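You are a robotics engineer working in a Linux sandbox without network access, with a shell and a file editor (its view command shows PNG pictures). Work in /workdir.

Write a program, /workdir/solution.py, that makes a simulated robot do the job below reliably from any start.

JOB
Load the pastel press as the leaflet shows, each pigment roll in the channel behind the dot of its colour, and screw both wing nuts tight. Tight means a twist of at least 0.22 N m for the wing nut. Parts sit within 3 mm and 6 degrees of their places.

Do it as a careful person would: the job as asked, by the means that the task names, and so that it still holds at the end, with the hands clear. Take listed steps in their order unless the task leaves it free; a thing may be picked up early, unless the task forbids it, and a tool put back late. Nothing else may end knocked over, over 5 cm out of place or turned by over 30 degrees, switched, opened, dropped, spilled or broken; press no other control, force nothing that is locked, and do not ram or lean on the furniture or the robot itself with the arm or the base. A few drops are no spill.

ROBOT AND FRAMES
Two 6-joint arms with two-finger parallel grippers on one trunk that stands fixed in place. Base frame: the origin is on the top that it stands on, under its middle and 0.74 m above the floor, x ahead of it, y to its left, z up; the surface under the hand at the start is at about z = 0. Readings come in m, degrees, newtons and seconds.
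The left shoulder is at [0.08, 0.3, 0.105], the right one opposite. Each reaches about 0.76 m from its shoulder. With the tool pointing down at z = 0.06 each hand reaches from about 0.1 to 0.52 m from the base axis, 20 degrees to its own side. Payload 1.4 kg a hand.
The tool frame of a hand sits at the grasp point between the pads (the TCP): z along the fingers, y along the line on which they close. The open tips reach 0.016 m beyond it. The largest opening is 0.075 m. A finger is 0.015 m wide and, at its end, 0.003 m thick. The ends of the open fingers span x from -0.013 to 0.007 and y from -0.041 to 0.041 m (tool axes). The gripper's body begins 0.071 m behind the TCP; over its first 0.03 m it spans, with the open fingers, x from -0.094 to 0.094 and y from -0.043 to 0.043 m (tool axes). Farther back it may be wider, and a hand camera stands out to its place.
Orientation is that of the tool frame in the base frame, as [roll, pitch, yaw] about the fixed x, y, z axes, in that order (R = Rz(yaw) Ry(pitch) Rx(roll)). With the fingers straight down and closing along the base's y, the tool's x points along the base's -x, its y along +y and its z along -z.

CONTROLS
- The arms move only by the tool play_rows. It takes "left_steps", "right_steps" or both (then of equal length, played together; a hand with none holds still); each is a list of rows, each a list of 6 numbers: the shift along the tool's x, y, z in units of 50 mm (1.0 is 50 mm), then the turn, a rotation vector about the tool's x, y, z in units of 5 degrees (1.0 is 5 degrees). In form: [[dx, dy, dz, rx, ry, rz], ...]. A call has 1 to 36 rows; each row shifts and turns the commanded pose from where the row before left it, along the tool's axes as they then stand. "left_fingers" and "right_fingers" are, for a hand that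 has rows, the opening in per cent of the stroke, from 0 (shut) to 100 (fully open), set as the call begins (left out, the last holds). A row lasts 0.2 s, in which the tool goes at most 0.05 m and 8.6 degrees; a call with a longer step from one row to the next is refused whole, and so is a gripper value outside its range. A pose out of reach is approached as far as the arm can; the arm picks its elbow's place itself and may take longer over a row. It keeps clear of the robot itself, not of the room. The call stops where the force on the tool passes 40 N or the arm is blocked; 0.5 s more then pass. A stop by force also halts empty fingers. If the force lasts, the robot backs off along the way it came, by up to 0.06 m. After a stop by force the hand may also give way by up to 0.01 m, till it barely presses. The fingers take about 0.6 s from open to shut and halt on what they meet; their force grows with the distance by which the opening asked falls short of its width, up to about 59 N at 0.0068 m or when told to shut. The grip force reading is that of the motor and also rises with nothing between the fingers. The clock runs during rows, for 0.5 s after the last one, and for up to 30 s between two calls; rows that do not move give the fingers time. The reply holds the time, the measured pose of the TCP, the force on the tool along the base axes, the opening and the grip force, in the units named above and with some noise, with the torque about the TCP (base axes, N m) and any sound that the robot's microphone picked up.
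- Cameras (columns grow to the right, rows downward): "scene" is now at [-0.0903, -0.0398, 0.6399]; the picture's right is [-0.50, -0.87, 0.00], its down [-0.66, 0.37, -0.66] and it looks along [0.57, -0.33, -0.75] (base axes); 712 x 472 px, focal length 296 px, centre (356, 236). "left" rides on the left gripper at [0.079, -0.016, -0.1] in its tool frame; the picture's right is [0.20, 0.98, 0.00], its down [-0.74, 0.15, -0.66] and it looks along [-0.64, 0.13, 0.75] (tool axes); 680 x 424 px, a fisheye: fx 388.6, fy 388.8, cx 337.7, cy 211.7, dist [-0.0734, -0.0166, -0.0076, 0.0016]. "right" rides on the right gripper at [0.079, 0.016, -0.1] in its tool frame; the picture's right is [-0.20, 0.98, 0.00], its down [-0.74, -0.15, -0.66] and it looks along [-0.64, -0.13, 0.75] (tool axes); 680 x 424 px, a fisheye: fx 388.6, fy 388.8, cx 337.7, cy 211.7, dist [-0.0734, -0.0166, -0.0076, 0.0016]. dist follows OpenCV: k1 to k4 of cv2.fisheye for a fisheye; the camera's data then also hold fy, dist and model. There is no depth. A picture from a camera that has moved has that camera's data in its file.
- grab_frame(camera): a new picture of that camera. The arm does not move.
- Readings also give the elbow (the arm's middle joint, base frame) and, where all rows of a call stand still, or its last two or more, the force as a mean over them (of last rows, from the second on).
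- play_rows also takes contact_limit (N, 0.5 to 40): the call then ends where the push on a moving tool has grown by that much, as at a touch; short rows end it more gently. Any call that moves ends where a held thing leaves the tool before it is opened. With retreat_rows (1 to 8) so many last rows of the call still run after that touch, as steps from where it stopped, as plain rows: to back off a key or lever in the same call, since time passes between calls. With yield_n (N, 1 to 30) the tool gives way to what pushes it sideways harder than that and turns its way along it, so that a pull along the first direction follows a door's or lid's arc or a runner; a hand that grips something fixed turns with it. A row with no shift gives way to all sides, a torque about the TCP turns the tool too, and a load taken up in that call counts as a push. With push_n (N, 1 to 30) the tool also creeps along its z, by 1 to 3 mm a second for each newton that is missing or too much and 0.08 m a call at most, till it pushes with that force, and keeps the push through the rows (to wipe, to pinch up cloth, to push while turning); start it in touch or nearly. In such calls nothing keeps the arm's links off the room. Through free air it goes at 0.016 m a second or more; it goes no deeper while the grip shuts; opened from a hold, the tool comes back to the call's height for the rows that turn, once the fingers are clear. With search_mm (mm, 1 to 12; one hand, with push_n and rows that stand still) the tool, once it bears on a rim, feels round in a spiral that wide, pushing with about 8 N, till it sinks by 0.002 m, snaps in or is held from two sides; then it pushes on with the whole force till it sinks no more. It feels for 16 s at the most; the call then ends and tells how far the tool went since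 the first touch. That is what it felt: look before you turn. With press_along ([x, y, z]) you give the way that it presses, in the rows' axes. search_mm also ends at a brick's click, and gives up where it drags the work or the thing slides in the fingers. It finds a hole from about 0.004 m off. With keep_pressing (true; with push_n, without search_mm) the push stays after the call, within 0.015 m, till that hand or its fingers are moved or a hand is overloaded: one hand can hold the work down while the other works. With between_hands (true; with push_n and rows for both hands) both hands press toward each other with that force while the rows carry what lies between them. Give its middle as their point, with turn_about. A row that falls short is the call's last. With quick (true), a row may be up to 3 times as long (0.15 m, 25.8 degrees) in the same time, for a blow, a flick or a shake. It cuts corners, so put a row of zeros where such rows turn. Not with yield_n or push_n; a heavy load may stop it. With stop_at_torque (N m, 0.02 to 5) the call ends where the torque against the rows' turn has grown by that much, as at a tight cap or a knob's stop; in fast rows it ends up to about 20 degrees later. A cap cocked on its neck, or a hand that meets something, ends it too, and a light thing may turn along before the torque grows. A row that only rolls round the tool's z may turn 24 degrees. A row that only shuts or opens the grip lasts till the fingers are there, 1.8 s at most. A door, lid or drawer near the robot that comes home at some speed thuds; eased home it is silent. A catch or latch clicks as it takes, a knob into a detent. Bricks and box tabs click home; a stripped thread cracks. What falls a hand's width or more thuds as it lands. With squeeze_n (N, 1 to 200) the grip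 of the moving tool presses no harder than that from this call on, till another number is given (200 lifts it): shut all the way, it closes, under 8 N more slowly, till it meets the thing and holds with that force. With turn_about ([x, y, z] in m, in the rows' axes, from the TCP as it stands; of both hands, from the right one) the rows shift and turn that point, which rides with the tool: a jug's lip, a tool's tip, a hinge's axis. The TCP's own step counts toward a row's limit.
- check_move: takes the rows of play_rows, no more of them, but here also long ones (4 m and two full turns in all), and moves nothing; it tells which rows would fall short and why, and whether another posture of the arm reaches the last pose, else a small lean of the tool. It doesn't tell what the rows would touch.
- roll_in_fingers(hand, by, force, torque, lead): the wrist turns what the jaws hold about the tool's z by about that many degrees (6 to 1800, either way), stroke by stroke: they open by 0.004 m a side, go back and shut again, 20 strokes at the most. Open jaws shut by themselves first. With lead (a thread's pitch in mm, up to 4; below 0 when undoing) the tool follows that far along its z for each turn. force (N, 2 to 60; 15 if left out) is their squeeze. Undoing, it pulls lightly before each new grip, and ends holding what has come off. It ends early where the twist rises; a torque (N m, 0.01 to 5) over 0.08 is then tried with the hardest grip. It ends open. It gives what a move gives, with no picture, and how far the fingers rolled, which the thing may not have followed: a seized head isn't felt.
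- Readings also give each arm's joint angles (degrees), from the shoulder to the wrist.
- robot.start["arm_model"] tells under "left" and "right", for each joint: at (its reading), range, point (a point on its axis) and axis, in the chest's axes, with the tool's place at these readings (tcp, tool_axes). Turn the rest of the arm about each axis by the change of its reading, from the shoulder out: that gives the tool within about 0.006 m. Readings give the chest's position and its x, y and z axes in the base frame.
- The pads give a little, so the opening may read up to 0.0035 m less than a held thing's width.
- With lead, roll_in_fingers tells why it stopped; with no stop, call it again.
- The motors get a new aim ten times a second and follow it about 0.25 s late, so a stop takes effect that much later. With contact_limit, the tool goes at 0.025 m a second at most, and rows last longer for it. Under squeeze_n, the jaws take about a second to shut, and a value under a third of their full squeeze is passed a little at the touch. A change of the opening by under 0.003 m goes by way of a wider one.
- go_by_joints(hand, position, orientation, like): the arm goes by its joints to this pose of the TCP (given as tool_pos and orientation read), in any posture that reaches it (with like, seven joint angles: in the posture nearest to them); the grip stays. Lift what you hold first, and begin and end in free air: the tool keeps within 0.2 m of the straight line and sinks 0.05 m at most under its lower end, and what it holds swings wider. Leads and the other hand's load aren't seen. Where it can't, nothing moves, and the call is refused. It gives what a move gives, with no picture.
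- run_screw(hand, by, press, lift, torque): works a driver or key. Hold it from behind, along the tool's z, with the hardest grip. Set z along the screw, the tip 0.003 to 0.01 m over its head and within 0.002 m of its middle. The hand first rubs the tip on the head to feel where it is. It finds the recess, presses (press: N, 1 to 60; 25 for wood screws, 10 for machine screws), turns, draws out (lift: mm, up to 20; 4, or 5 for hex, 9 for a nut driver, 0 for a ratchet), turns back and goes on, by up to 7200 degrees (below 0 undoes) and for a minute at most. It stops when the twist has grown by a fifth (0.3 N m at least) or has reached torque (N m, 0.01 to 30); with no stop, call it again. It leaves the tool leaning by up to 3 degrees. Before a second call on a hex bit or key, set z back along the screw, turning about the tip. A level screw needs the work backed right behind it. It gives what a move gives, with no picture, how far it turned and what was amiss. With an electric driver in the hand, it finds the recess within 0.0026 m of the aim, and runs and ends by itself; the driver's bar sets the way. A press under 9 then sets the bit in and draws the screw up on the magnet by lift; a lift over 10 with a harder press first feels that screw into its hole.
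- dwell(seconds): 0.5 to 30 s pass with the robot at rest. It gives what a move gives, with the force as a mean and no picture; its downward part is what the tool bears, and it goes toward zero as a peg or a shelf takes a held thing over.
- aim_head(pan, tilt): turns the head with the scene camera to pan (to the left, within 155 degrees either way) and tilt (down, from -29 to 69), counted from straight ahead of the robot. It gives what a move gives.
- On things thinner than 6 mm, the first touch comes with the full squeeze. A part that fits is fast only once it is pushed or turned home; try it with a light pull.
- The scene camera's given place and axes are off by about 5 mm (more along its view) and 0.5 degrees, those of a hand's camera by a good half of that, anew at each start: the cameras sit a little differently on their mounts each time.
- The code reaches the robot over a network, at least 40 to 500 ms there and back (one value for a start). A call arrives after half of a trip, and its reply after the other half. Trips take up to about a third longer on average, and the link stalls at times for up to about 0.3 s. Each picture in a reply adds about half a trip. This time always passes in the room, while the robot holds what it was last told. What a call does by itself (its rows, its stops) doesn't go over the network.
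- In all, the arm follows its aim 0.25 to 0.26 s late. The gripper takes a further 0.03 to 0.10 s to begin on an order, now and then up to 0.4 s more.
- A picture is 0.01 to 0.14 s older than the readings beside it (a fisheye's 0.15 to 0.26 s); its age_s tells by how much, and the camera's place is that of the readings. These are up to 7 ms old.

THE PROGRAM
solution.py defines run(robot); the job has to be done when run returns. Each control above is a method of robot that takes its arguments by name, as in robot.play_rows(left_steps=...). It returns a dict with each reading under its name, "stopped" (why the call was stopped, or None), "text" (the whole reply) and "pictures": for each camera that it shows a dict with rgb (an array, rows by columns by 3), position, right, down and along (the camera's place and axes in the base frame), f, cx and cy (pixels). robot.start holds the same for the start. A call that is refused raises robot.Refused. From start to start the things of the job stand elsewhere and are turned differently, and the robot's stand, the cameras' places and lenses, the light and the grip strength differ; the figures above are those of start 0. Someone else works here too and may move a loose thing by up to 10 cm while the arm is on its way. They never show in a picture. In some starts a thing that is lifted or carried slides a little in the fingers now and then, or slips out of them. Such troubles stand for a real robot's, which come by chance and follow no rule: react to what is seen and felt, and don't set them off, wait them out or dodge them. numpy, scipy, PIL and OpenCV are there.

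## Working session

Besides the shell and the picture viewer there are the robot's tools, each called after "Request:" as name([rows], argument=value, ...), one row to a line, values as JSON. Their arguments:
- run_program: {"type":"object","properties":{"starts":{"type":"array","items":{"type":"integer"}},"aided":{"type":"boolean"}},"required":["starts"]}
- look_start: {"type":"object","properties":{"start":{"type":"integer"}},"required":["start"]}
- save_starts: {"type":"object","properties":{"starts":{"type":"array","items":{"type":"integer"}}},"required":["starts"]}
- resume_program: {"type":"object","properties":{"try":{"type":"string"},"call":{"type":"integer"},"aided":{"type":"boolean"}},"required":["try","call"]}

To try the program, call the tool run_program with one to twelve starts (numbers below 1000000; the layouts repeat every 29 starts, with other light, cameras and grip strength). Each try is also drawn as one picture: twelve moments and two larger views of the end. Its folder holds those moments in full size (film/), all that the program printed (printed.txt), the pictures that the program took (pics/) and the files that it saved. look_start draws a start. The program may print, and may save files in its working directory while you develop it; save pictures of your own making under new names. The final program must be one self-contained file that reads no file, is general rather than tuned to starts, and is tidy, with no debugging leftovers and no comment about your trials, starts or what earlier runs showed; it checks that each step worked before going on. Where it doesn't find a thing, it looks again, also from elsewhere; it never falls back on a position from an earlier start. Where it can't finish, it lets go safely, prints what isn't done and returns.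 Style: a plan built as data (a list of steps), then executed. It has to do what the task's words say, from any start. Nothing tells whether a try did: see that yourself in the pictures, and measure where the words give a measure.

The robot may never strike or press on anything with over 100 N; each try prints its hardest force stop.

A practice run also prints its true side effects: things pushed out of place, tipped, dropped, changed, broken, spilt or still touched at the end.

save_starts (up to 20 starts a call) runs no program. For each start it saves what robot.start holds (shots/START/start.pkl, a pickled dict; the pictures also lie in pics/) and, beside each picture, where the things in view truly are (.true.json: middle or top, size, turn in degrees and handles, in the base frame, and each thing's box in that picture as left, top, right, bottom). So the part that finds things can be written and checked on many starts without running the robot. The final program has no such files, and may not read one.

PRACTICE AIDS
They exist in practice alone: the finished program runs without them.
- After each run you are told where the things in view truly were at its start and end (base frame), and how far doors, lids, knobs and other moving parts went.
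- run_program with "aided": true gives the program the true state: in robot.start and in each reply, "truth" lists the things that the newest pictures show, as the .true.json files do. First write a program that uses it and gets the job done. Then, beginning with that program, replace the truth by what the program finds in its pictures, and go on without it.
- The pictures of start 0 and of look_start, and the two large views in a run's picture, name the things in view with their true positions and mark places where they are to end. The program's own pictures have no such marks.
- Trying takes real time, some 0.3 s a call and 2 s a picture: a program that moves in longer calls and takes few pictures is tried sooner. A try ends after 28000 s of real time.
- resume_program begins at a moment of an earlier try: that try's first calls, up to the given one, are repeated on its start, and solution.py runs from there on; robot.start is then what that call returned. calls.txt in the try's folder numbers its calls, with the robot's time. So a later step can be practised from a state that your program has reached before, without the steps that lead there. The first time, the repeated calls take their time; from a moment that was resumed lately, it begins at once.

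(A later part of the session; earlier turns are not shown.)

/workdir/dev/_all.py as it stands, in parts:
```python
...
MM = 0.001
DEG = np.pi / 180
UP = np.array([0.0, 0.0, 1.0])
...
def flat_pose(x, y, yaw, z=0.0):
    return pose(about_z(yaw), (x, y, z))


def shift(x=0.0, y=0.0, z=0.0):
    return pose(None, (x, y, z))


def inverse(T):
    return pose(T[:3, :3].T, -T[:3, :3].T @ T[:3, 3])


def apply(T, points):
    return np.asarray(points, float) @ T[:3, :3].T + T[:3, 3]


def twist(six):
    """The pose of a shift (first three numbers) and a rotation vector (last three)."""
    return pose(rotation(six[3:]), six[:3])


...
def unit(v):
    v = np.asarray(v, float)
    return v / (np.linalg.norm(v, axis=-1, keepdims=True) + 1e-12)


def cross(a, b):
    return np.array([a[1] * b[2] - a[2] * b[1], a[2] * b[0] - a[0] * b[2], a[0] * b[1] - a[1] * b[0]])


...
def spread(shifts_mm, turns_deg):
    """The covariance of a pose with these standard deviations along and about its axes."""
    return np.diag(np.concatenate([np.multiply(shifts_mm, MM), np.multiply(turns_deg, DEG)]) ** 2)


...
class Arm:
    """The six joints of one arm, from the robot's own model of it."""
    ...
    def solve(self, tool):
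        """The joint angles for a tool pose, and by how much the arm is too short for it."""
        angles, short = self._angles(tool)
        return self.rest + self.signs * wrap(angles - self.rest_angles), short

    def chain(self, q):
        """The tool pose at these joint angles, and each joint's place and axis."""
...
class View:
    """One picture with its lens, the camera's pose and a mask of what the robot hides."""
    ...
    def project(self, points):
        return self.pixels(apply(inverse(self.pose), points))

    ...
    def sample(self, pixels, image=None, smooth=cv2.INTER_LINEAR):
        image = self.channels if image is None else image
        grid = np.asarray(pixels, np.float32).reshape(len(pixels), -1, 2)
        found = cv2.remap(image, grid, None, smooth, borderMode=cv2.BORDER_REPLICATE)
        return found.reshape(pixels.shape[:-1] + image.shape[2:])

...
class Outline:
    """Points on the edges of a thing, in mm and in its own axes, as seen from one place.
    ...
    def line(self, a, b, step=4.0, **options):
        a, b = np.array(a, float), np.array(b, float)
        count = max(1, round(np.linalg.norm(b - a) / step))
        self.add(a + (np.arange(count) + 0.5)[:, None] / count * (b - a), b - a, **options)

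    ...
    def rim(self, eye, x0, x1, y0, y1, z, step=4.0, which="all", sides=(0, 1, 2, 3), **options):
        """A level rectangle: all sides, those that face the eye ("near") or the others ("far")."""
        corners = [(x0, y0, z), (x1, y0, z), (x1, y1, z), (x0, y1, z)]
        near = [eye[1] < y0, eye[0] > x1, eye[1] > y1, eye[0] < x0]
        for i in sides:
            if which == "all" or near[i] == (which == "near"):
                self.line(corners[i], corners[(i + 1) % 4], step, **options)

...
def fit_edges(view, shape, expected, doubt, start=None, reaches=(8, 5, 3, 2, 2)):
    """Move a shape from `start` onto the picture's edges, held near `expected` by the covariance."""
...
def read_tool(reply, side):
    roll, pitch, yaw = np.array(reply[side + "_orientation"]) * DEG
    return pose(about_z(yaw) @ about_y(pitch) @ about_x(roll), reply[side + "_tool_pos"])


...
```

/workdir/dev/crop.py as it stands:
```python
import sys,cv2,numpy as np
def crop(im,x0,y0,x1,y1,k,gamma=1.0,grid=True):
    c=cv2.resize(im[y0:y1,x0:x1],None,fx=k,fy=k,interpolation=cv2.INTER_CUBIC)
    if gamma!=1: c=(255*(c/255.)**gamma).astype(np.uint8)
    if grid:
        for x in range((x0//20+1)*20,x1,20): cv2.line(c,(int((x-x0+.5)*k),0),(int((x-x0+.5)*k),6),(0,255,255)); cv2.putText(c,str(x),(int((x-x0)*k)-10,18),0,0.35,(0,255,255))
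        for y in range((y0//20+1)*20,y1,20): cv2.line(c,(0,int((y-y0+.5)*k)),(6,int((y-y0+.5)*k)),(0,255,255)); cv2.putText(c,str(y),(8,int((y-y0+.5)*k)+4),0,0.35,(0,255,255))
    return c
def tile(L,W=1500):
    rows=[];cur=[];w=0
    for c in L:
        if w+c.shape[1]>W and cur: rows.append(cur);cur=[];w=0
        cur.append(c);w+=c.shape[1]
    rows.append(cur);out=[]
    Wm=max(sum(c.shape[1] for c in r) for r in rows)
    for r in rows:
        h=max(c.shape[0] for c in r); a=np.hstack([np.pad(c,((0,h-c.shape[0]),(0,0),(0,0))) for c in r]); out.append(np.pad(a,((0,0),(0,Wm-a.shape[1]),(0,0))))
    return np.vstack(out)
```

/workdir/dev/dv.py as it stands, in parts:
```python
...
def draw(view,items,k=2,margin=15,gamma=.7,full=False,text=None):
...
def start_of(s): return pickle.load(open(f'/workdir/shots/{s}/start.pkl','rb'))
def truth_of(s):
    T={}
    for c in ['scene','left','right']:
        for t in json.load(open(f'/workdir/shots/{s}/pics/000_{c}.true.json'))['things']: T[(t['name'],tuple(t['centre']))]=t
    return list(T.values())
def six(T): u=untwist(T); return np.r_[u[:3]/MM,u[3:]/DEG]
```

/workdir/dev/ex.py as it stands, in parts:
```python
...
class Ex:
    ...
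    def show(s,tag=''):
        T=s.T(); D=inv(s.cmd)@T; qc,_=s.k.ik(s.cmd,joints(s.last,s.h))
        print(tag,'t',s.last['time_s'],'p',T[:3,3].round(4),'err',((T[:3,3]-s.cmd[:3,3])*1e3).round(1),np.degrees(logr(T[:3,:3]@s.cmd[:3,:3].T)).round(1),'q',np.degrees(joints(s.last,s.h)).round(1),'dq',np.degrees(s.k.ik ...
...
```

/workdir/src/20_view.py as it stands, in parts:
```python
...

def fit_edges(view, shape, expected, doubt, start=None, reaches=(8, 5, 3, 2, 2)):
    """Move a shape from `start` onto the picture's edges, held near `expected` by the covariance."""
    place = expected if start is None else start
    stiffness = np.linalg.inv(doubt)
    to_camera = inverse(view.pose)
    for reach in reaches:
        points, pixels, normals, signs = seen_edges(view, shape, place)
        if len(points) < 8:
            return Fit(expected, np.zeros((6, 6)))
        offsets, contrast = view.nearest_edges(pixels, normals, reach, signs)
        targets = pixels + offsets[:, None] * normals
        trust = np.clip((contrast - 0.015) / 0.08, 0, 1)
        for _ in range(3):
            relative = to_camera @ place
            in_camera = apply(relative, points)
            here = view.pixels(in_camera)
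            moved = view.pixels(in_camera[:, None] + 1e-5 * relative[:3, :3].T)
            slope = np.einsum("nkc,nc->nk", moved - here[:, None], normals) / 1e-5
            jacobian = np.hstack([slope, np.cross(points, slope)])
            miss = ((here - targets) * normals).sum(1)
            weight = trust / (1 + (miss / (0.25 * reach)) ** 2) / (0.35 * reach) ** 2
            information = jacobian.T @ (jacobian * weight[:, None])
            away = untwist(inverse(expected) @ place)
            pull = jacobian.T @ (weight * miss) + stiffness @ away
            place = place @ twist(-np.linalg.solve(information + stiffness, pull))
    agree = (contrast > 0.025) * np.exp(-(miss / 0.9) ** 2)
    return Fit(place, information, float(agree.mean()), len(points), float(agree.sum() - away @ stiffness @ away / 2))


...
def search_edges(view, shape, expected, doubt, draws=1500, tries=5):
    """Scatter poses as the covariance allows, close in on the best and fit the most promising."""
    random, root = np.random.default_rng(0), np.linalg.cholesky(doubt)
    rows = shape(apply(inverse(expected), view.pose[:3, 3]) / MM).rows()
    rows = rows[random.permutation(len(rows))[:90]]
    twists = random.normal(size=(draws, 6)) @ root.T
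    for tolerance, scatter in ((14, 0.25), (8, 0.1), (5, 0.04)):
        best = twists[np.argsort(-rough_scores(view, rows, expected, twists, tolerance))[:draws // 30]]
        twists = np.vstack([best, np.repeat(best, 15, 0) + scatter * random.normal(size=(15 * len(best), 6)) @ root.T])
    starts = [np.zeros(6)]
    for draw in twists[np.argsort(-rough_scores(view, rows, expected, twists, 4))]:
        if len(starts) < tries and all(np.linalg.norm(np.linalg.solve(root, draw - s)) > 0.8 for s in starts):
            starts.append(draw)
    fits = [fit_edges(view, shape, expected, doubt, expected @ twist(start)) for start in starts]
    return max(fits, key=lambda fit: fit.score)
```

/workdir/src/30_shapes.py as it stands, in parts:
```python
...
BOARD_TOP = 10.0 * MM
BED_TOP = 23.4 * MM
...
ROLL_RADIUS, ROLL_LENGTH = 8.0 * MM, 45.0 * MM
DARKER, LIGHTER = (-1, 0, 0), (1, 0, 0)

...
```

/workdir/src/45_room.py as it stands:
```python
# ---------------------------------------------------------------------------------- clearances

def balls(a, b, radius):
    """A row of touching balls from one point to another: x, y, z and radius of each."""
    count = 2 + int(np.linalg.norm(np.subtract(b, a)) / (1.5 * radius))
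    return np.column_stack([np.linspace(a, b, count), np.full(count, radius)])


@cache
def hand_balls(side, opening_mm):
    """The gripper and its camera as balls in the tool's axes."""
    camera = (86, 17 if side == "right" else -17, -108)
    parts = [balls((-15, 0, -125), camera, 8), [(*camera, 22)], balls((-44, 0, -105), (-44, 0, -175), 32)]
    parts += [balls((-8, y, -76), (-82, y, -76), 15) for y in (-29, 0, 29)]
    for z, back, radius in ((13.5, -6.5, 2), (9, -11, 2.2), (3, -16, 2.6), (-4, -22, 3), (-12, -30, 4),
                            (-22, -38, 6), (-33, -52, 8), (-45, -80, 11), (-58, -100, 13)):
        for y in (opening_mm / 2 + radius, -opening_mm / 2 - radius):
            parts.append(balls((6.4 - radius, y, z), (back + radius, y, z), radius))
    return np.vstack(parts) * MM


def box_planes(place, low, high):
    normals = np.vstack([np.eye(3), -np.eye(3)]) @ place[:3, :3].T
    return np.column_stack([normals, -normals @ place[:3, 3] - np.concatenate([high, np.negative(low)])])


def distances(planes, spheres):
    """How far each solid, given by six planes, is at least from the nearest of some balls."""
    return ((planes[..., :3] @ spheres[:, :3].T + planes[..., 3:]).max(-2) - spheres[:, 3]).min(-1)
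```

```bash
cd /workdir; python3 - <<'EOF'
import re
p='src/45_room.py'
open(p,'w').write('''# ---------------------------------------------------------------------------------- clearances

def balls(a, b, radius):
    """A row of overlapping balls from one point to another: x, y, z and radius of each."""
    count = 2 + int(np.linalg.norm(np.subtract(b, a)) / (1.5 * radius))
    return np.column_stack([np.linspace(a, b, count), np.full(count, radius)])


def moved_balls(T, spheres):
    return np.column_stack([apply(T, spheres[:, :3]), spheres[:, 3]])


@cache
def hand_balls(side, opening_mm):
    """The gripper and its camera as balls in the tool's axes."""
    camera = (86, 17 if side == "right" else -17, -108)
    parts = [balls((-15, 0, -125), camera, 8), [(*camera, 24)], balls((-44, 0, -105), (-44, 0, -175), 32)]
    parts += [balls((-8, y, -76), (-82, y, -76), 15) for y in (-29, 0, 29)]
    for z, back, radius in ((13.5, -6.5, 2), (9, -11, 2.2), (3, -16, 2.6), (-4, -22, 3), (-12, -30, 4),
                            (-22, -38, 6), (-33, -52, 8), (-45, -80, 11), (-58, -100, 13)):
        for y in (opening_mm / 2 + radius, -opening_mm / 2 - radius):
            parts.append(balls((6.4 - radius, y, z), (back + radius, y, z), radius))
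    return np.vstack(parts) * MM


def arm_balls(arm, q, in_hand):
    """The links of an arm as balls, with those given in the tool's axes."""
    tool, p, axes = arm.chain(q)
    knuckle = p[2] + 0.06 * unit(cross(p[3] - p[2], axes[2])) + 0.015 * unit(p[3] - p[2])
    links = [(p[1], p[2], 0.042, 7), (p[2], knuckle, 0.056, 2), (knuckle, p[3], 0.04, 6), (p[3], p[4], 0.044, 3)]
    rows = [np.column_stack([a + np.arange(n)[:, None] / (n - 1) * (b - a), np.full(n, r)]) for a, b, r, n in links]
    return np.vstack(rows + [moved_balls(tool, in_hand)])


class Room:
    """What stands on the table, as convex solids of seven planes each."""

    def __init__(self):
        self.solids = {}
        self.put("table", np.eye(4), (-2, -2, -1), (2, 2, 0))

    def put(self, name, place, low, high, slope=None):
        """A box in the axes of `place`; `slope` cuts it by one more plane (normal and offset)."""
        normals = np.vstack([np.eye(3), -np.eye(3), UP if slope is None else slope[:3]]) @ place[:3, :3].T
        offsets = np.concatenate([high, np.negative(low), [high[2] if slope is None else slope[3]]])
        self.solids[name] = np.column_stack([normals, -normals @ place[:3, 3] - offsets])

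    def remove(self, name):
        self.solids.pop(name, None)

    def gaps(self, spheres, ignore=()):
        """How far each of the balls is at least from the nearest solid."""
        planes = np.array([solid for name, solid in self.solids.items() if name not in ignore])
        heights = planes.reshape(-1, 4) @ np.vstack([spheres[:, :3].T, np.ones(len(spheres))])
        return heights.reshape(len(planes), 7, -1).max(1).min(0) - spheres[:, 3]

    def gap(self, spheres, ignore=()):
        return float(self.gaps(spheres, ignore).min())


''')
EOF
cat > src/35_scene.py <<'EOF'
# ------------------------------------------------------------------- the board and the leaflet

def grid(xs, ys, zs):
    return np.stack(np.meshgrid(xs, ys, zs), -1).reshape(-1, 3).astype(float)


def board_outline(eye):
    """The work board with the bed and the tray on it, in the press's axes."""
    outline = Outline()
    outline.rim(eye, -380, 380, -150, 150, BOARD_TOP / MM, 12, which="far", inside=(0, -0.3, -1))
    outline.rim(eye, -380, 380, -150, 150, BOARD_TOP / MM / 2, 12, which="near", inside=(0, -0.3, -1))
    outline.rim(eye, -95, 95, -52, 40, BED_TOP / MM, 12, inside=(0, -1, 0))
    outline.rim(eye, *TRAY, 17, 12, inside=(0, 1, 0.5))
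    return outline


def on_leaflet(x, up):
    """Points of the leaflet's slanting sheet in mm, `up` from its foot."""
    x, up = np.broadcast_arrays(x, up)
    return np.stack([x, up * np.cos(SHEET_SLANT), up * np.sin(SHEET_SLANT)], -1).reshape(-1, 3)


def leaflet_outline(eye):
    outline, corners = Outline(), on_leaflet([-210, 210, 210, -210], [0, 0, SHEET_HEIGHT, SHEET_HEIGHT])
    for a, b in zip(corners, np.roll(corners, -1, 0)):
        outline.line(a, b, 8, inside=(1, 0, -0.5))
    return outline


def sample_at(view, image, points, places):
    """An image's values at a thing's points (mm) for many places (x, y, yaw), and which of them show."""
    c, s, (x, y, z) = np.cos(places[:, 2:]), np.sin(places[:, 2:]), points.T * MM
    pixels = view.project(np.stack([places[:, :1] + c * x - s * y, places[:, 1:2] + s * x + c * y, z + 0 * c], -1))
    return view.sample(pixels, image), view.shows(pixels)


def best_places(merit, count=4):
    """The places on the table (x, y, yaw) of the highest merit: a coarse grid, then closing in."""
    random, step = np.random.default_rng(0), np.array([0.04, 0.04, 10 * DEG])
    places = grid(np.arange(0, 0.9, step[0]), np.arange(-0.7, 0.7, step[1]), np.arange(0, 2 * np.pi, step[2]))
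    for scatter in (0.5, 0.25, 0.12, 0.06):
        merits = np.concatenate([merit(part) for part in np.array_split(places, 1 + len(places) // 2000)])
        best = places[np.argsort(-merits)[:100]]
        places = np.vstack([best, np.repeat(best, 15, 0) + scatter * step * random.normal(size=(1500, 3))])
    merits, found = merit(places), []
    for k in np.argsort(-merits):
        if len(found) < count and all(np.abs((places[k] - other) / step).max() > 0.5 for other, _ in found):
            found.append((places[k], merits[k]))
    return [(flat_pose(*place), value) for place, value in found]


def find_board(view):
    """The press's place, from the tints of table, board, bed and tray; None if they do not show."""
    red, green, blue = np.moveaxis(np.log(cv2.GaussianBlur(view.rgb.astype(np.float32), (0, 0), 1.5) + 4), 2, 0)
    tints, along = np.dstack([blue - red, green - red]), np.linspace(-340, 340, 9)
    patches = [(grid(along, (-180, 180), 0), (0, 0)), (grid((-410, 410), (-120, -40, 40, 120), 0), (0, 0)),
               (grid(along, (-122, 122), 10), (0.28, 0.1)), (grid((-355, -250, -160), (-50, 50), 10), (0.28, 0.1)),
               (grid((-65, -20, 20, 65), (-20, 15), 23), (0.44, 0.31)), (grid((185, 233, 288, 335), (15, 55), 18), (-0.19, -0.16))]
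    points = np.vstack([patch for patch, _ in patches])
    expected = np.vstack([np.tile(tint, (len(patch), 1)) for patch, tint in patches])

    def merit(places):
        found, shows = sample_at(view, tints, points, places)
        off = found - expected
        off -= (off * shows[..., None]).sum(1, keepdims=True) / (shows.sum(1)[:, None, None] + 1e-9)
        return (shows * (np.maximum(0, 1 - np.linalg.norm(off, axis=2) / 0.2) - 0.35)).mean(1)
    place, value = best_places(merit, 1)[0]
    fit = fit_edges(view, board_outline, place, spread([15, 15, 5], [0.5, 0.5, 2]), reaches=(6, 4, 3, 2, 2))
    fit.score = value
    return fit


def find_leaflet(view):
    """The leaflet's place, as a white sheet that is lighter than what lies round it."""
    blue = np.log(view.rgb[..., 2].astype(np.float32) + 4)
    light = cv2.GaussianBlur(cv2.morphologyEx(blue, cv2.MORPH_CLOSE, np.ones((9, 9), np.uint8)), (0, 0), 1.0)
    across, up = np.linspace(-185, 185, 8), np.linspace(25, SHEET_HEIGHT - 25, 6)
    inner, outer = (np.vstack([on_leaflet(across, -way), on_leaflet(across, SHEET_HEIGHT + way),
                               on_leaflet(-210 - way, up), on_leaflet(210 + way, up)]) for way in (-22, 22))
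    white = np.percentile(blue[~view.hidden], 99)

    def merit(places):
        (a, a_shows), (b, b_shows) = (sample_at(view, light, points, places) for points in (inner, outer))
        return (a_shows * (np.clip((a - white) / 0.5 + 0.7, -0.5, 0.3) + b_shows * np.clip((a - b) / 0.25 - 0.4, -0.6, 0.6))).mean(1)
    fits = [fit_edges(view, leaflet_outline, place, spread([20, 20, 5], [0.7, 0.7, 4]), reaches=(8, 5, 3, 2, 2))
            for place, _ in best_places(merit, 8)]
    return max(fits, key=lambda fit: fit.score)


def hide_balls(view, spheres):
    mask = view.hidden.astype(np.uint8)
    for x, y, z, radius in moved_balls(inverse(view.pose), spheres):
        if z > 2 * radius:
            size = view.focal[0] * (radius + 4 * MM) * np.linalg.norm((x, y, z)) / z ** 2
            cv2.circle(mask, tuple(np.rint(view.pixels((x, y, z))).astype(int)), int(size) + 1, 1, -1)
    view.hidden = mask > 0


EOF
python3 - <<'EOF'
p='/workdir/src/30_shapes.py'
s=open(p).read()
s=s.replace("DARKER, LIGHTER =","TRAY = (172, 348, -5, 75)                        # mm\nSHEET_HEIGHT, SHEET_SLANT = 305, 60 * DEG        # the leaflet, in mm up from its foot\nDARKER, LIGHTER =")
open(p,'w').write(s)
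EOF
cd dev; cat > a.py <<'EOF'
from dv import *
import time
L=[]
for s in map(int,sys.argv[1:]):
    st=start_of(s); v=View(st['pictures']['scene']); T={t['name']:t for t in truth_of(s)}
    for side in ('left','right'):
        arm=Arm(st,side); hide_balls(v,arm_balls(arm,arm.solve(read_tool(st,side))[0],hand_balls(side,75)))
    t0=time.time(); fb=find_board(v); t1=time.time(); fl=find_leaflet(v); t2=time.time()
    b=T.get('press work board',dict(centre=[.45,-.257],yaw=135)); B=flat_pose(*b['centre'][:2],b['yaw']*DEG); l=T['leaflet']; Lf=flat_pose(*l['centre'][:2],l['yaw']*DEG)@shift(y=-.0965)
    print(s,'board %.2f %.2f %d'%(fb.score,fb.share,fb.count),six(inverse(B)@fb.place).round(1),'leaflet %.1f %.2f %d'%(fl.score,fl.share,fl.count),six(inverse(Lf)@fl.place).round(1),round(t1-t0,1),round(t2-t1,1))
    v.rgb=v.rgb.copy(); v.rgb[v.hidden,1]//=2
    L.append(draw(v,[(board_outline,fb.place),(leaflet_outline,fl.place)],k=1.5,text=str(s)))
cv2.imwrite('/workdir/v/a.png',tile(L[:16],1900))
EOF
python3 a.py 4 8 17 19 22 0 9 16 1 2 3 5 6 7 10 11 12 13 14 15 18 20 21 23 24 25 26 27 28
```

```text
4 board 0.39 0.81 219 [-9.3  7.   8.6 -0.3  0.4 -0.7] leaflet 24.6 0.33 77 [-170.6  -18.4    1.7    0.8    0.3  -98.3] 0.6 0.2
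8 board 0.38 0.69 205 [ 0.8  2.4 -2.2 -0.5 -0.2 -0.4] leaflet 80.0 0.99 81 [ 0.6  4.6  0.4 -0.1 -0.1  0.1] 0.4 0.2
17 board 0.39 0.73 224 [-1.6 -0.7  4.6 -0.5  0.2  0.2] leaflet 100.4 0.99 103 [-3.2  0.7  8.4  0.2  0.2  0.5] 0.4 0.2
19 board 0.36 0.64 268 [-5.8 -4.5  1.2 -0.4  0.7 -0.3] leaflet 113.8 0.65 180 [ -8.5 -12.8  -3.1  -1.4   1.3   0.2] 0.4 0.2
22 board 0.38 0.80 268 [ 4.9 -3.  -8.8 -0.1 -0.2  0.2] leaflet 93.0 0.96 97 [ 6.8 -1.1  0.3  0.1 -0.   0.4] 0.4 0.2
0 board 0.32 0.80 169 [ 3.3  2.7 -7.4 -0.1 -0.6  0.3] leaflet 83.2 0.99 85 [-0.2  4.  -1.3  0.6 -0.1  0.1] 0.3 0.2
9 board 0.51 0.80 268 [-2.4  2.9  1.4 -0.3 -0.2 -0.2] leaflet 137.4 0.96 144 [-7.6  3.4  1.7  0.2  0.4 -0.5] 0.4 0.2
16 board 0.49 0.76 268 [ 9.5  2.7 -4.4 -0.  -0.3  0.1] leaflet 172.3 0.98 177 [ 5.   3.5 -3.2  0.5 -0.   0.3] 0.4 0.2
1 board 0.38 0.83 206 [-0.   2.1 -3.5 -0.4 -0.2  0.1] leaflet 81.4 0.99 83 [-5.1  4.4 -2.  -0.   0.1 -0.1] 0.4 0.2
2 board 0.36 0.77 220 [-12.    0.7  -7.3  -0.2   0.7  -0. ] leaflet 67.8 0.85 80 [-25.4   3.4  -3.7   0.4   0.2  -0.1] 0.4 0.2
3 board 0.30 0.76 170 [-4.6 -3.2 -2.1 -0.8 -0.1  0. ] leaflet 103.5 0.98 106 [-3.7 -3.2  2.9 -0.4  0.3  0.3] 0.3 0.2
5 board 0.40 0.81 214 [ 1.7 -0.1 -2.7 -0.5 -0.4 -0.2] leaflet 100.9 0.97 104 [ 1.2  1.9  2.6  0.2 -0.5 -0.2] 0.4 0.2
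6 board 0.31 0.78 174 [ 6.6 -7.3 -2.1 -0.8 -0.6 -0. ] leaflet 92.3 0.99 94 [ 5.9 -7.3 -1.9 -0.4 -0.2  0.5] 0.4 0.2
7 board 0.36 0.74 210 [-0.7 14.  -6.5 -0.1 -0.1 -0.1] leaflet 92.6 0.98 95 [-2.3 15.1  1.4  0.7  0.1  0. ] 0.4 0.2
10 board 0.32 0.75 167 [ 1.6 -2.1  2.  -1.3 -0.7  0.3] leaflet 104.3 0.98 107 [-5.   1.4  4.6 -0.1  0.5  0.7] 0.4 0.3
11 board 0.49 0.77 268 [-12.2  -2.7   8.7  -0.4   0.3  -0.1] leaflet 162.2 0.95 173 [-13.3  -4.2   9.5  -0.3   0.5  -0.2] 0.4 0.3
12 board 0.18 0.76 167 [-3.1  5.6 -0.9 -1.1 -0.5 -0.5] leaflet 88.6 0.98 92 [-3.4  7.6  7.3 -0.2  0.5 -0.9] 0.4 0.2
13 board 0.32 0.83 176 [-3.9  6.4  5.7 -0.5 -0.2  0. ] leaflet 59.1 0.63 114 [ 34.5 157.7  -4.1  -1.4  -4.3 138.1] 0.4 0.2
14 board 0.30 0.70 133 [  -3.    -5.3   -2.4    0.4   -0.4 -179.6] leaflet 87.7 0.99 89 [-5.7 -4.8  1.3  0.1  0.1  0.9] 0.4 0.3
15 board 0.33 0.77 183 [-2.1 -0.9 -1.1 -0.5 -0.3 -0. ] leaflet 97.7 0.98 101 [-0.7  0.3  6.   0.   0.3  0.1] 0.4 0.2
18 board 0.24 0.71 177 [-1.1 -2.6 -3.1 -0.9 -0.5  0.1] leaflet 53.8 0.65 85 [-4.8  0.2 -3.3 -0.7 -0.3  0.7] 0.4 0.2
20 board 0.30 0.80 165 [ -0.6 -11.7  -4.   -0.7  -0.5   0.5] leaflet 115.0 0.95 121 [-3.6 -9.7  1.   0.1  0.3  0.9] 0.4 0.2
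21 board 0.39 0.75 222 [-4.  -2.   4.1 -0.6  0.3 -0.2] leaflet 78.4 0.99 81 [-11.3   4.4   2.8   0.3   0.8  -0.2] 0.4 0.3
23 board 0.37 0.80 216 [-3.8 -7.2 -0.7 -0.6  0.   0.1] leaflet 78.0 0.99 79 [-9.4 -5.   1.  -0.   0.3 -0. ] 0.4 0.3
24 board 0.50 0.83 268 [-2.7  4.9  7.  -0.1  0.2 -0.5] leaflet 172.7 0.97 180 [-3.6  7.2  8.4  0.4  0.7 -0.5] 0.4 0.2
25 board 0.50 0.75 268 [ 4.4 -0.5 -3.2 -0.1 -0.  -0. ] leaflet 153.2 0.96 160 [-0.5  1.1 -2.3  0.3  0.4 -0.2] 0.4 0.2
26 board 0.30 0.76 174 [-0.9  9.1  6.6 -0.5  0.1  0.3] leaflet 34.4 0.54 67 [-69.4  80.3  -1.7   0.7  -0.6  -2.5] 0.4 0.2
27 board 0.31 0.74 174 [ -0.9 -12.5  -1.3  -0.8  -0.4   0.4] leaflet 85.7 0.99 87 [ -6.  -10.1   0.7  -0.2   0.4   0.4] 0.3 0.2
28 board 0.46 0.84 268 [ 4.1 -3.9  3.  -0.1 -0.1 -0.2] leaflet 131.4 0.96 137 [ 0.1 -1.8  3.4  0.4  0.4 -0.4] 0.3 0.2
```

View /workdir/v/a.png

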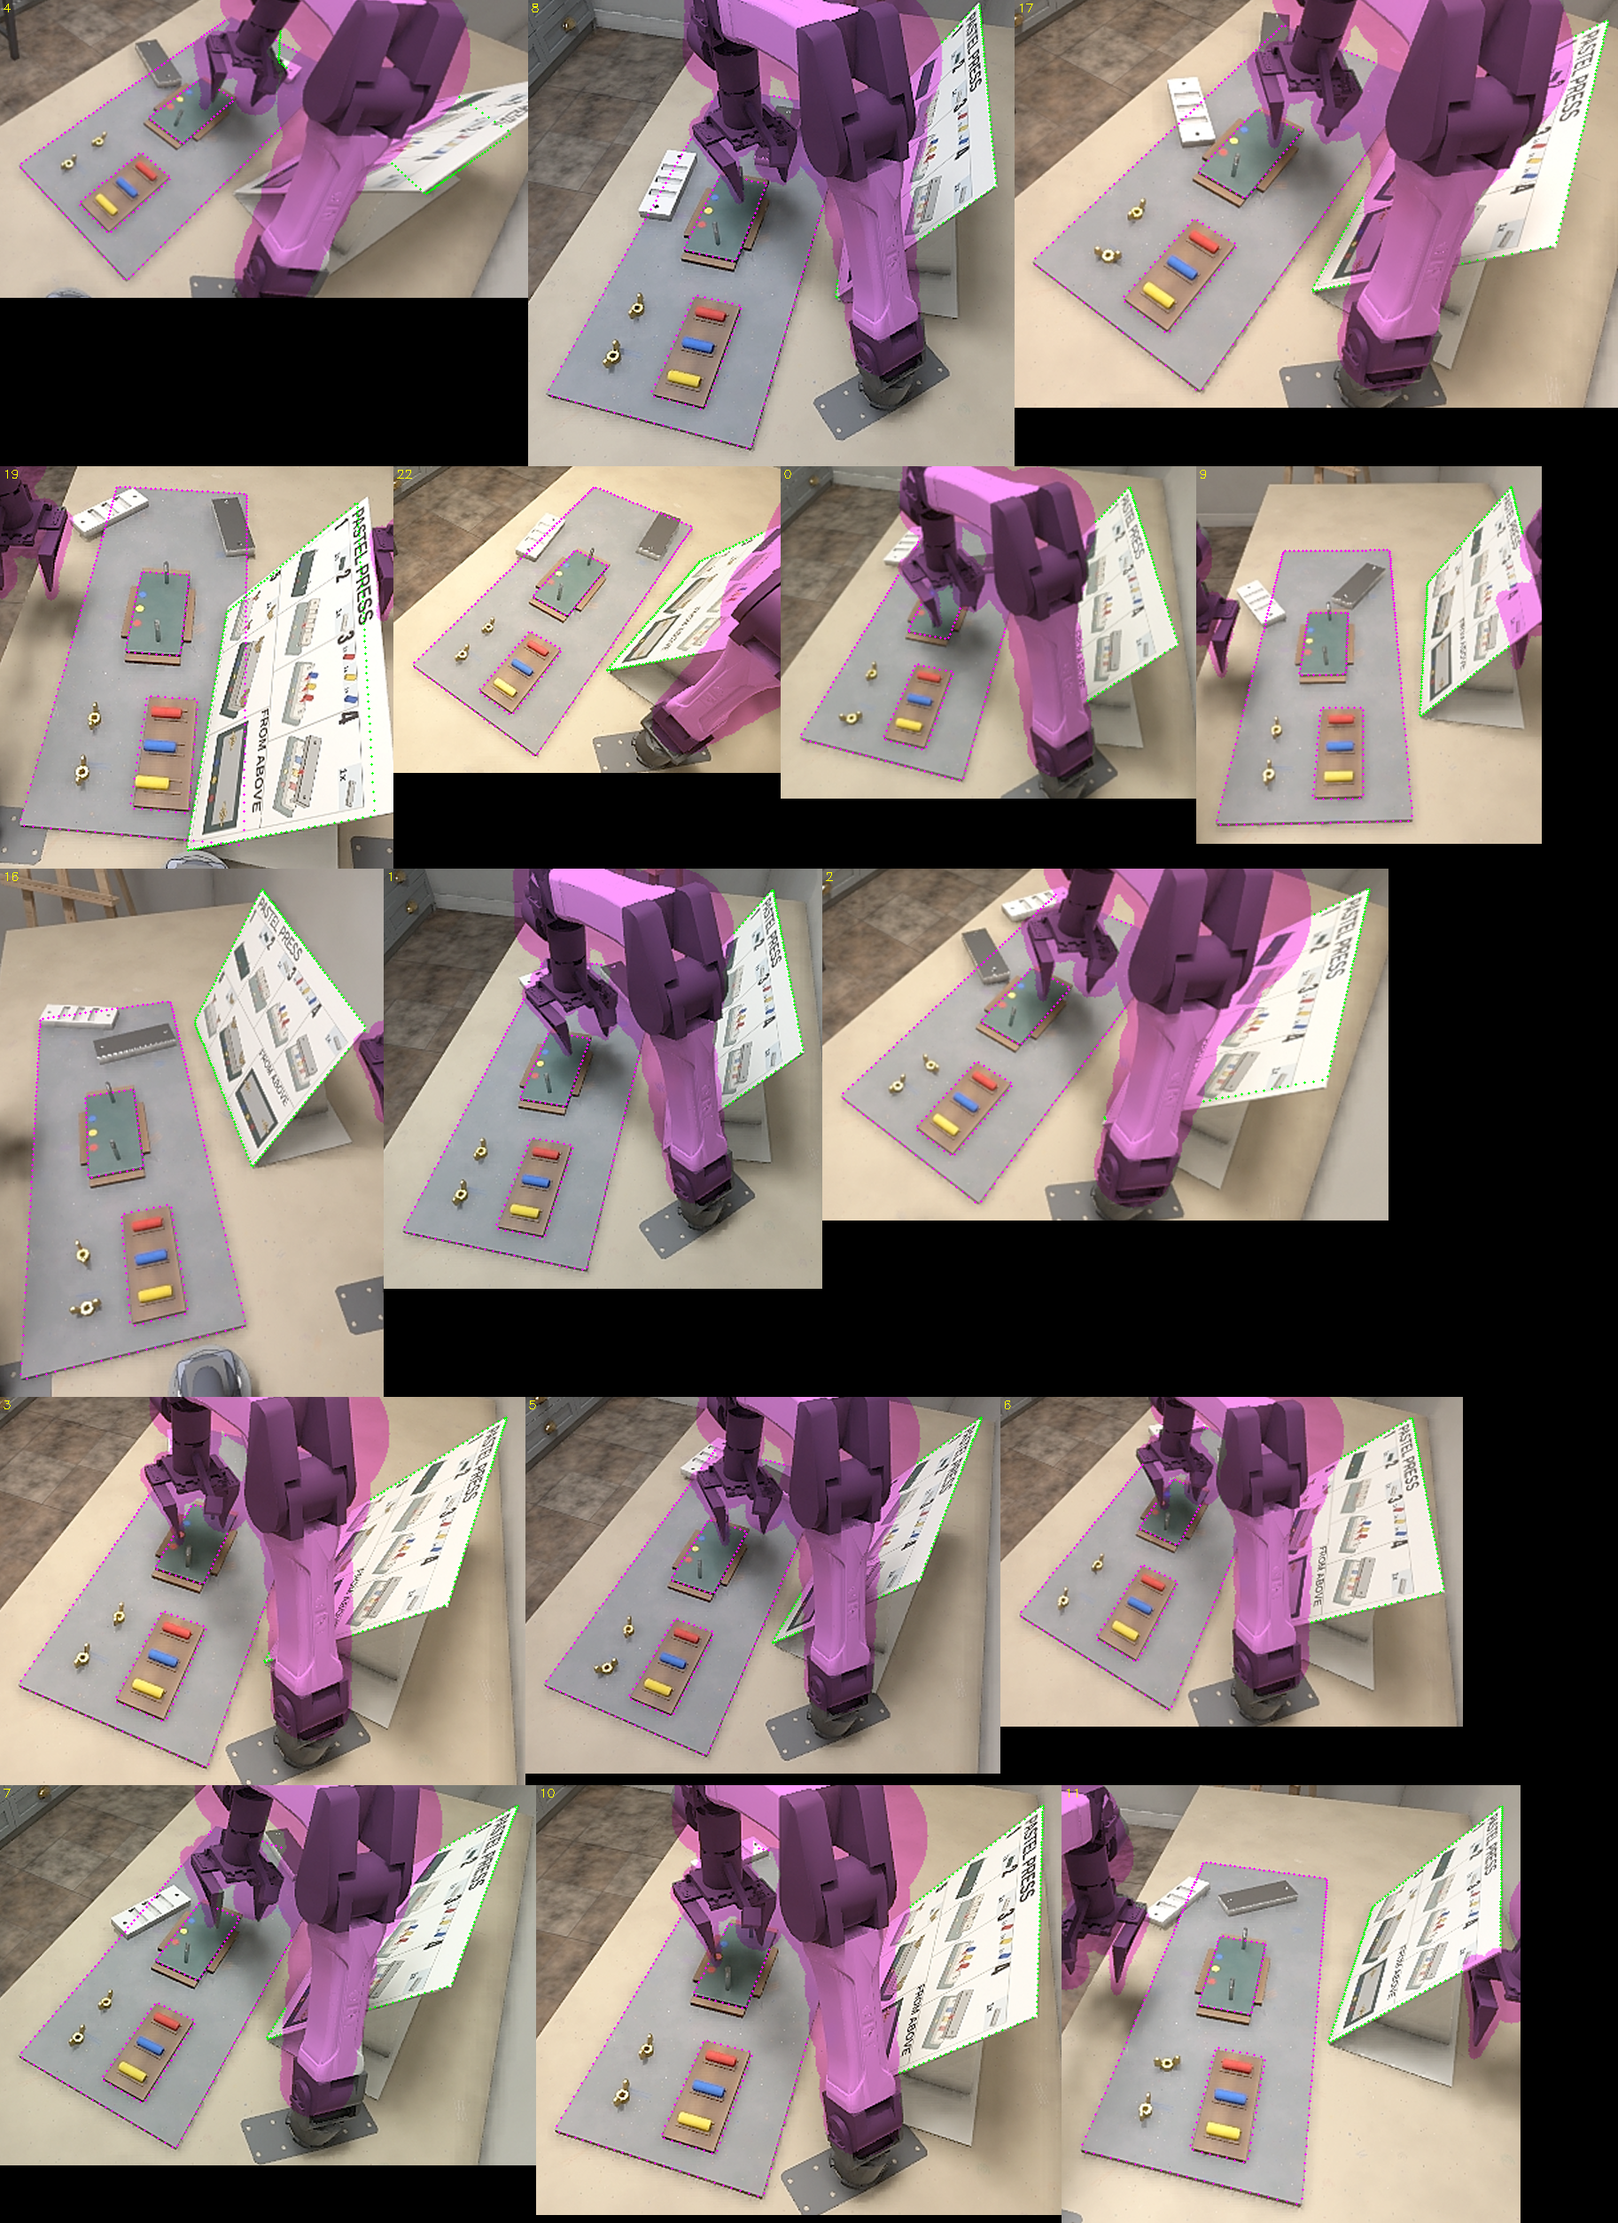

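```bash
cd /workdir; python3 - <<'EOF'
p='/workdir/src/35_scene.py'
s=open(p).read()
s=s.replace('''    place, value = best_places(merit, 1)[0]
    fit = fit_edges(view, board_outline, place, spread([15, 15, 5], [0.5, 0.5, 2]), reaches=(6, 4, 3, 2, 2))
    fit.score = value
    return fit
''','''    places = [place @ flat_pose(0, 0, turn) for place in best_places(merit, 2) for turn in (0, np.pi)]
    return best_fit(fit_edges(view, board_outline, place, spread([15, 15, 5], [0.5, 0.5, 2])) for place in places)
''')
s=s.replace("; None if they do not show.",".")
s=s.replace("def best_places(merit, count=4):","def best_places(merit, count):")
s=s.replace('''    merits, found = merit(places), []
    for k in np.argsort(-merits):
        if len(found) < count and all(np.abs((places[k] - other) / step).max() > 0.5 for other, _ in found):
            found.append((places[k], merits[k]))
    return [(flat_pose(*place), value) for place, value in found]
''','''    return [flat_pose(*place) for place in distinct(places[np.argsort(-merit(places))], step / 2, count)]
''')
s=s.replace('''        best = places[np.argsort(-merits)[:100]]
''','''        best = distinct(places[np.argsort(-merits)], scatter * step, 100)
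''')
s=s.replace("np.repeat(best, 15, 0) + scatter * step * random.normal(size=(1500, 3))","np.repeat(best, 15, 0) + scatter * step * random.normal(size=(15 * len(best), 3))")
s=s.replace('''def best_places(''','''def distinct(rows, apart, count):
    """The first few rows that differ from each other by more than `apart` somewhere."""
    found = []
    while len(rows) and len(found) < count:
        found.append(rows[0])
        rows = rows[(np.abs(rows - rows[0]) > apart).any(1)]
    return np.array(found)


def best_places(''')
s=s.replace('''    blue = np.log(view.rgb[..., 2].astype(np.float32) + 4)
    light = cv2.GaussianBlur(cv2.morphologyEx(blue, cv2.MORPH_CLOSE, np.ones((9, 9), np.uint8)), (0, 0), 1.0)
''','''    red, _, blue = np.moveaxis(np.log(cv2.GaussianBlur(view.rgb.astype(np.float32), (0, 0), 0.7) + 4), 2, 0)
    light = cv2.morphologyEx(blue + np.minimum(blue - red, 0), cv2.MORPH_CLOSE, np.ones((9, 9), np.uint8))
''')
s=s.replace("np.percentile(blue[~view.hidden], 99)","np.percentile(light[~view.hidden], 99)")
s=s.replace('''    fits = [fit_edges(view, leaflet_outline, place, spread([20, 20, 5], [0.7, 0.7, 4]), reaches=(8, 5, 3, 2, 2))
            for place, _ in best_places(merit, 8)]
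    return max(fits, key=lambda fit: fit.score)
''','''    return best_fit(search_edges(view, leaflet_outline, place, spread([20, 20, 5], [1.5, 1, 4]), 300, 2)
                    for place in best_places(merit, 6))
''')
open(p,'w').write(s)
p='/workdir/src/20_view.py'
s=open(p).read()
s=s.replace('''    fits = [fit_edges(view, shape, expected, doubt, expected @ twist(start)) for start in starts]
    return max(fits, key=lambda fit: fit.score)
''','''    return best_fit(fit_edges(view, shape, expected, doubt, expected @ twist(start)) for start in starts)
''')
s=s.replace('''def fit_edges(''','''def best_fit(fits):
    return max(fits, key=lambda fit: fit.score)


def fit_edges(''')
open(p,'w').write(s)
EOF
cd dev; python3 a.py 4 13 26 18 19 2 8 17 22 0 9 16 1 3 5 6 7 10 11 12 14 15 20 21 23 24 25 27 28
```

```text
4 board 175.15 0.81 219 [-9.3  7.   8.6 -0.3  0.4 -0.7] leaflet 32.8 0.56 62 [-196.5  -56.6   -2.1   -0.4    0.3  -94. ] 0.7 0.8
13 board 144.63 0.83 176 [-3.9  6.4  5.7 -0.5 -0.2  0. ] leaflet 73.2 0.64 120 [ 34.2 156.8  -4.7  -1.4  -4.7 137.5] 0.7 0.7
26 board 129.73 0.76 174 [-0.9  9.1  6.6 -0.5  0.1  0.3] leaflet 69.6 0.91 79 [-111.   115.8   -0.4    0.3   -0.1   -0.2] 0.7 0.7
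18 board 121.88 0.71 177 [-1.1 -2.6 -3.2 -0.9 -0.5  0.1] leaflet 82.6 0.99 84 [-1.  -2.1 -1.  -0.4 -0.1  0.1] 0.7 0.7
19 board 168.87 0.64 268 [-5.8 -4.5  1.2 -0.4  0.7 -0.3] leaflet 135.2 0.77 180 [-19.9 -12.9  -2.5  -3.3   0.8   0.3] 0.7 0.7
2 board 166.89 0.77 220 [-11.9   0.7  -7.3  -0.1   0.7  -0. ] leaflet 80.6 0.99 82 [-12.2   2.4  -0.2   0.7   0.7   0.2] 0.7 0.7
8 board 140.59 0.70 205 [ 0.8  2.4 -2.3 -0.5 -0.2 -0.4] leaflet 79.9 0.99 81 [ 0.   4.6  0.2 -0.1 -0.1  0.1] 0.7 0.7
17 board 163.37 0.73 224 [-1.6 -0.7  4.6 -0.5  0.2  0.2] leaflet 100.3 0.99 103 [-3.1  0.7  8.4  0.2  0.2  0.5] 0.7 0.8
22 board 213.56 0.80 268 [ 4.9 -3.  -8.9 -0.1 -0.2  0.2] leaflet 93.0 0.96 97 [ 6.8 -1.1  0.2  0.1 -0.   0.4] 0.5 0.5
0 board 130.13 0.80 169 [ 3.3  2.7 -7.4 -0.1 -0.6  0.3] leaflet 84.0 0.99 85 [ 1.9  3.6 -0.1  0.7 -0.2  0. ] 0.5 0.6
9 board 215.00 0.80 268 [-2.4  2.9  1.4 -0.3 -0.2 -0.2] leaflet 137.5 0.96 144 [-7.8  3.4  1.6  0.2  0.4 -0.5] 0.5 0.6
16 board 202.60 0.76 268 [ 9.6  2.7 -4.4 -0.  -0.3  0.1] leaflet 172.6 0.98 177 [ 5.2  3.5 -3.1  0.5 -0.1  0.3] 0.5 0.5
1 board 170.24 0.83 206 [-0.   2.2 -3.4 -0.4 -0.2  0.1] leaflet 82.1 0.99 83 [-1.1  2.9  0.4 -0.1 -0.1 -0.2] 0.5 0.6
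3 board 125.61 0.76 170 [-4.6 -3.2 -2.1 -0.8 -0.1  0. ] leaflet 103.6 0.98 106 [-3.9 -3.2  2.8 -0.4  0.3  0.3] 0.6 0.6
5 board 170.91 0.81 214 [ 1.7 -0.1 -2.7 -0.5 -0.4 -0.2] leaflet 100.8 0.97 104 [ 1.7  1.9  2.8  0.2 -0.5 -0.2] 0.6 0.5
6 board 132.93 0.78 174 [ 6.6 -7.3 -2.1 -0.8 -0.6 -0. ] leaflet 92.7 0.99 94 [ 7.7 -8.5 -0.6 -0.5 -0.3  0.4] 0.7 0.7
7 board 155.20 0.74 210 [-0.7 14.  -6.5 -0.1 -0.1 -0.1] leaflet 92.9 0.98 95 [-2.4 15.2  1.4  0.8  0.1  0. ] 0.7 0.6
10 board 119.71 0.75 167 [ 1.6 -2.1  2.  -1.3 -0.7  0.3] leaflet 104.4 0.98 107 [-7.8  2.3  2.9 -0.   0.7  0.8] 0.5 0.5
11 board 204.90 0.77 268 [-12.2  -2.7   8.7  -0.4   0.3  -0.1] leaflet 162.4 0.95 173 [-13.6  -4.2   9.3  -0.3   0.5  -0.2] 0.5 0.6
12 board 122.33 0.76 167 [-3.1  5.6 -0.9 -1.1 -0.5 -0.5] leaflet 89.1 0.98 92 [-3.9  7.6  7.  -0.2  0.6 -0.9] 0.5 0.5
14 board 122.09 0.72 172 [-3.4 -5.6 -3.7 -0.4 -0.3  0.4] leaflet 87.9 0.99 89 [-5.1 -4.9  1.7  0.1  0.1  0.9] 0.5 0.5
15 board 139.20 0.77 183 [-2.1 -0.9 -1.1 -0.5 -0.3 -0. ] leaflet 97.7 0.98 101 [-0.8  0.3  6.   0.   0.3  0.1] 0.5 0.6
20 board 128.52 0.80 165 [ -0.6 -11.6  -4.   -0.6  -0.5   0.5] leaflet 114.9 0.95 121 [-4.4 -9.7  0.6  0.1  0.3  0.9] 0.5 0.5
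21 board 164.68 0.75 222 [-4.  -2.   4.1 -0.7  0.3 -0.2] leaflet 79.6 0.99 81 [-11.4   4.8   2.6   0.4   0.8  -0.2] 0.5 0.5
23 board 171.45 0.80 216 [-3.8 -7.2 -0.7 -0.6  0.1  0.1] leaflet 78.0 0.99 79 [-8.4 -5.5  1.6 -0.1  0.2 -0. ] 0.5 0.5
24 board 220.57 0.83 268 [-2.7  4.9  7.  -0.1  0.2 -0.5] leaflet 173.1 0.97 180 [-3.5  7.2  8.4  0.5  0.7 -0.5] 0.5 0.5
25 board 199.12 0.75 268 [ 4.4 -0.5 -3.2 -0.1 -0.  -0. ] leaflet 153.5 0.96 160 [-0.5  1.1 -2.3  0.3  0.4 -0.2] 0.5 0.5
27 board 126.10 0.74 174 [ -0.9 -12.5  -1.3  -0.8  -0.4   0.4] leaflet 85.8 0.99 87 [ -5.1 -10.7   1.3  -0.3   0.3   0.4] 0.5 0.4
28 board 224.03 0.84 268 [ 4.1 -3.9  3.  -0.1 -0.1 -0.2] leaflet 131.5 0.96 137 [ 0.  -1.8  3.4  0.4  0.4 -0.4] 0.5 0.4
```

```bash
cd /workdir/dev; python3 a.py 4 13 26 19 >/dev/null; python3 -c "
from dv import *
for s in (4,13,26,19): print([t for t in truth_of(s) if t['name']=='leaflet'])"
```

```text
[{'name': 'leaflet', 'centre': [0.289, -0.535, 0.133], 'size': [0.42, 0.193, 0.265], 'yaw': 122.0, 'tilt': 0, 'foot_top_z': [0.0, 0.265], 'box': [-35, -167, 281, 391]}]
[{'name': 'leaflet', 'centre': [0.286, -0.531, 0.133], 'size': [0.42, 0.193, 0.265], 'yaw': 136.0, 'tilt': 0, 'foot_top_z': [0.0, 0.265], 'box': [-22, -151, 203, 440]}]
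[{'name': 'leaflet', 'centre': [0.208, -0.539, 0.133], 'size': [0.42, 0.193, 0.265], 'yaw': 133.0, 'tilt': 0, 'foot_top_z': [0.0, 0.265], 'box': [-43, -134, 156, 254]}]
[{'name': 'leaflet', 'centre': [0.254, -0.111, 0.14], 'size': [0.42, 0.193, 0.265], 'yaw': 174.0, 'tilt': 4, 'foot_top_z': [0.0, 0.28], 'box': [394, -167, 621, 590]}]
```

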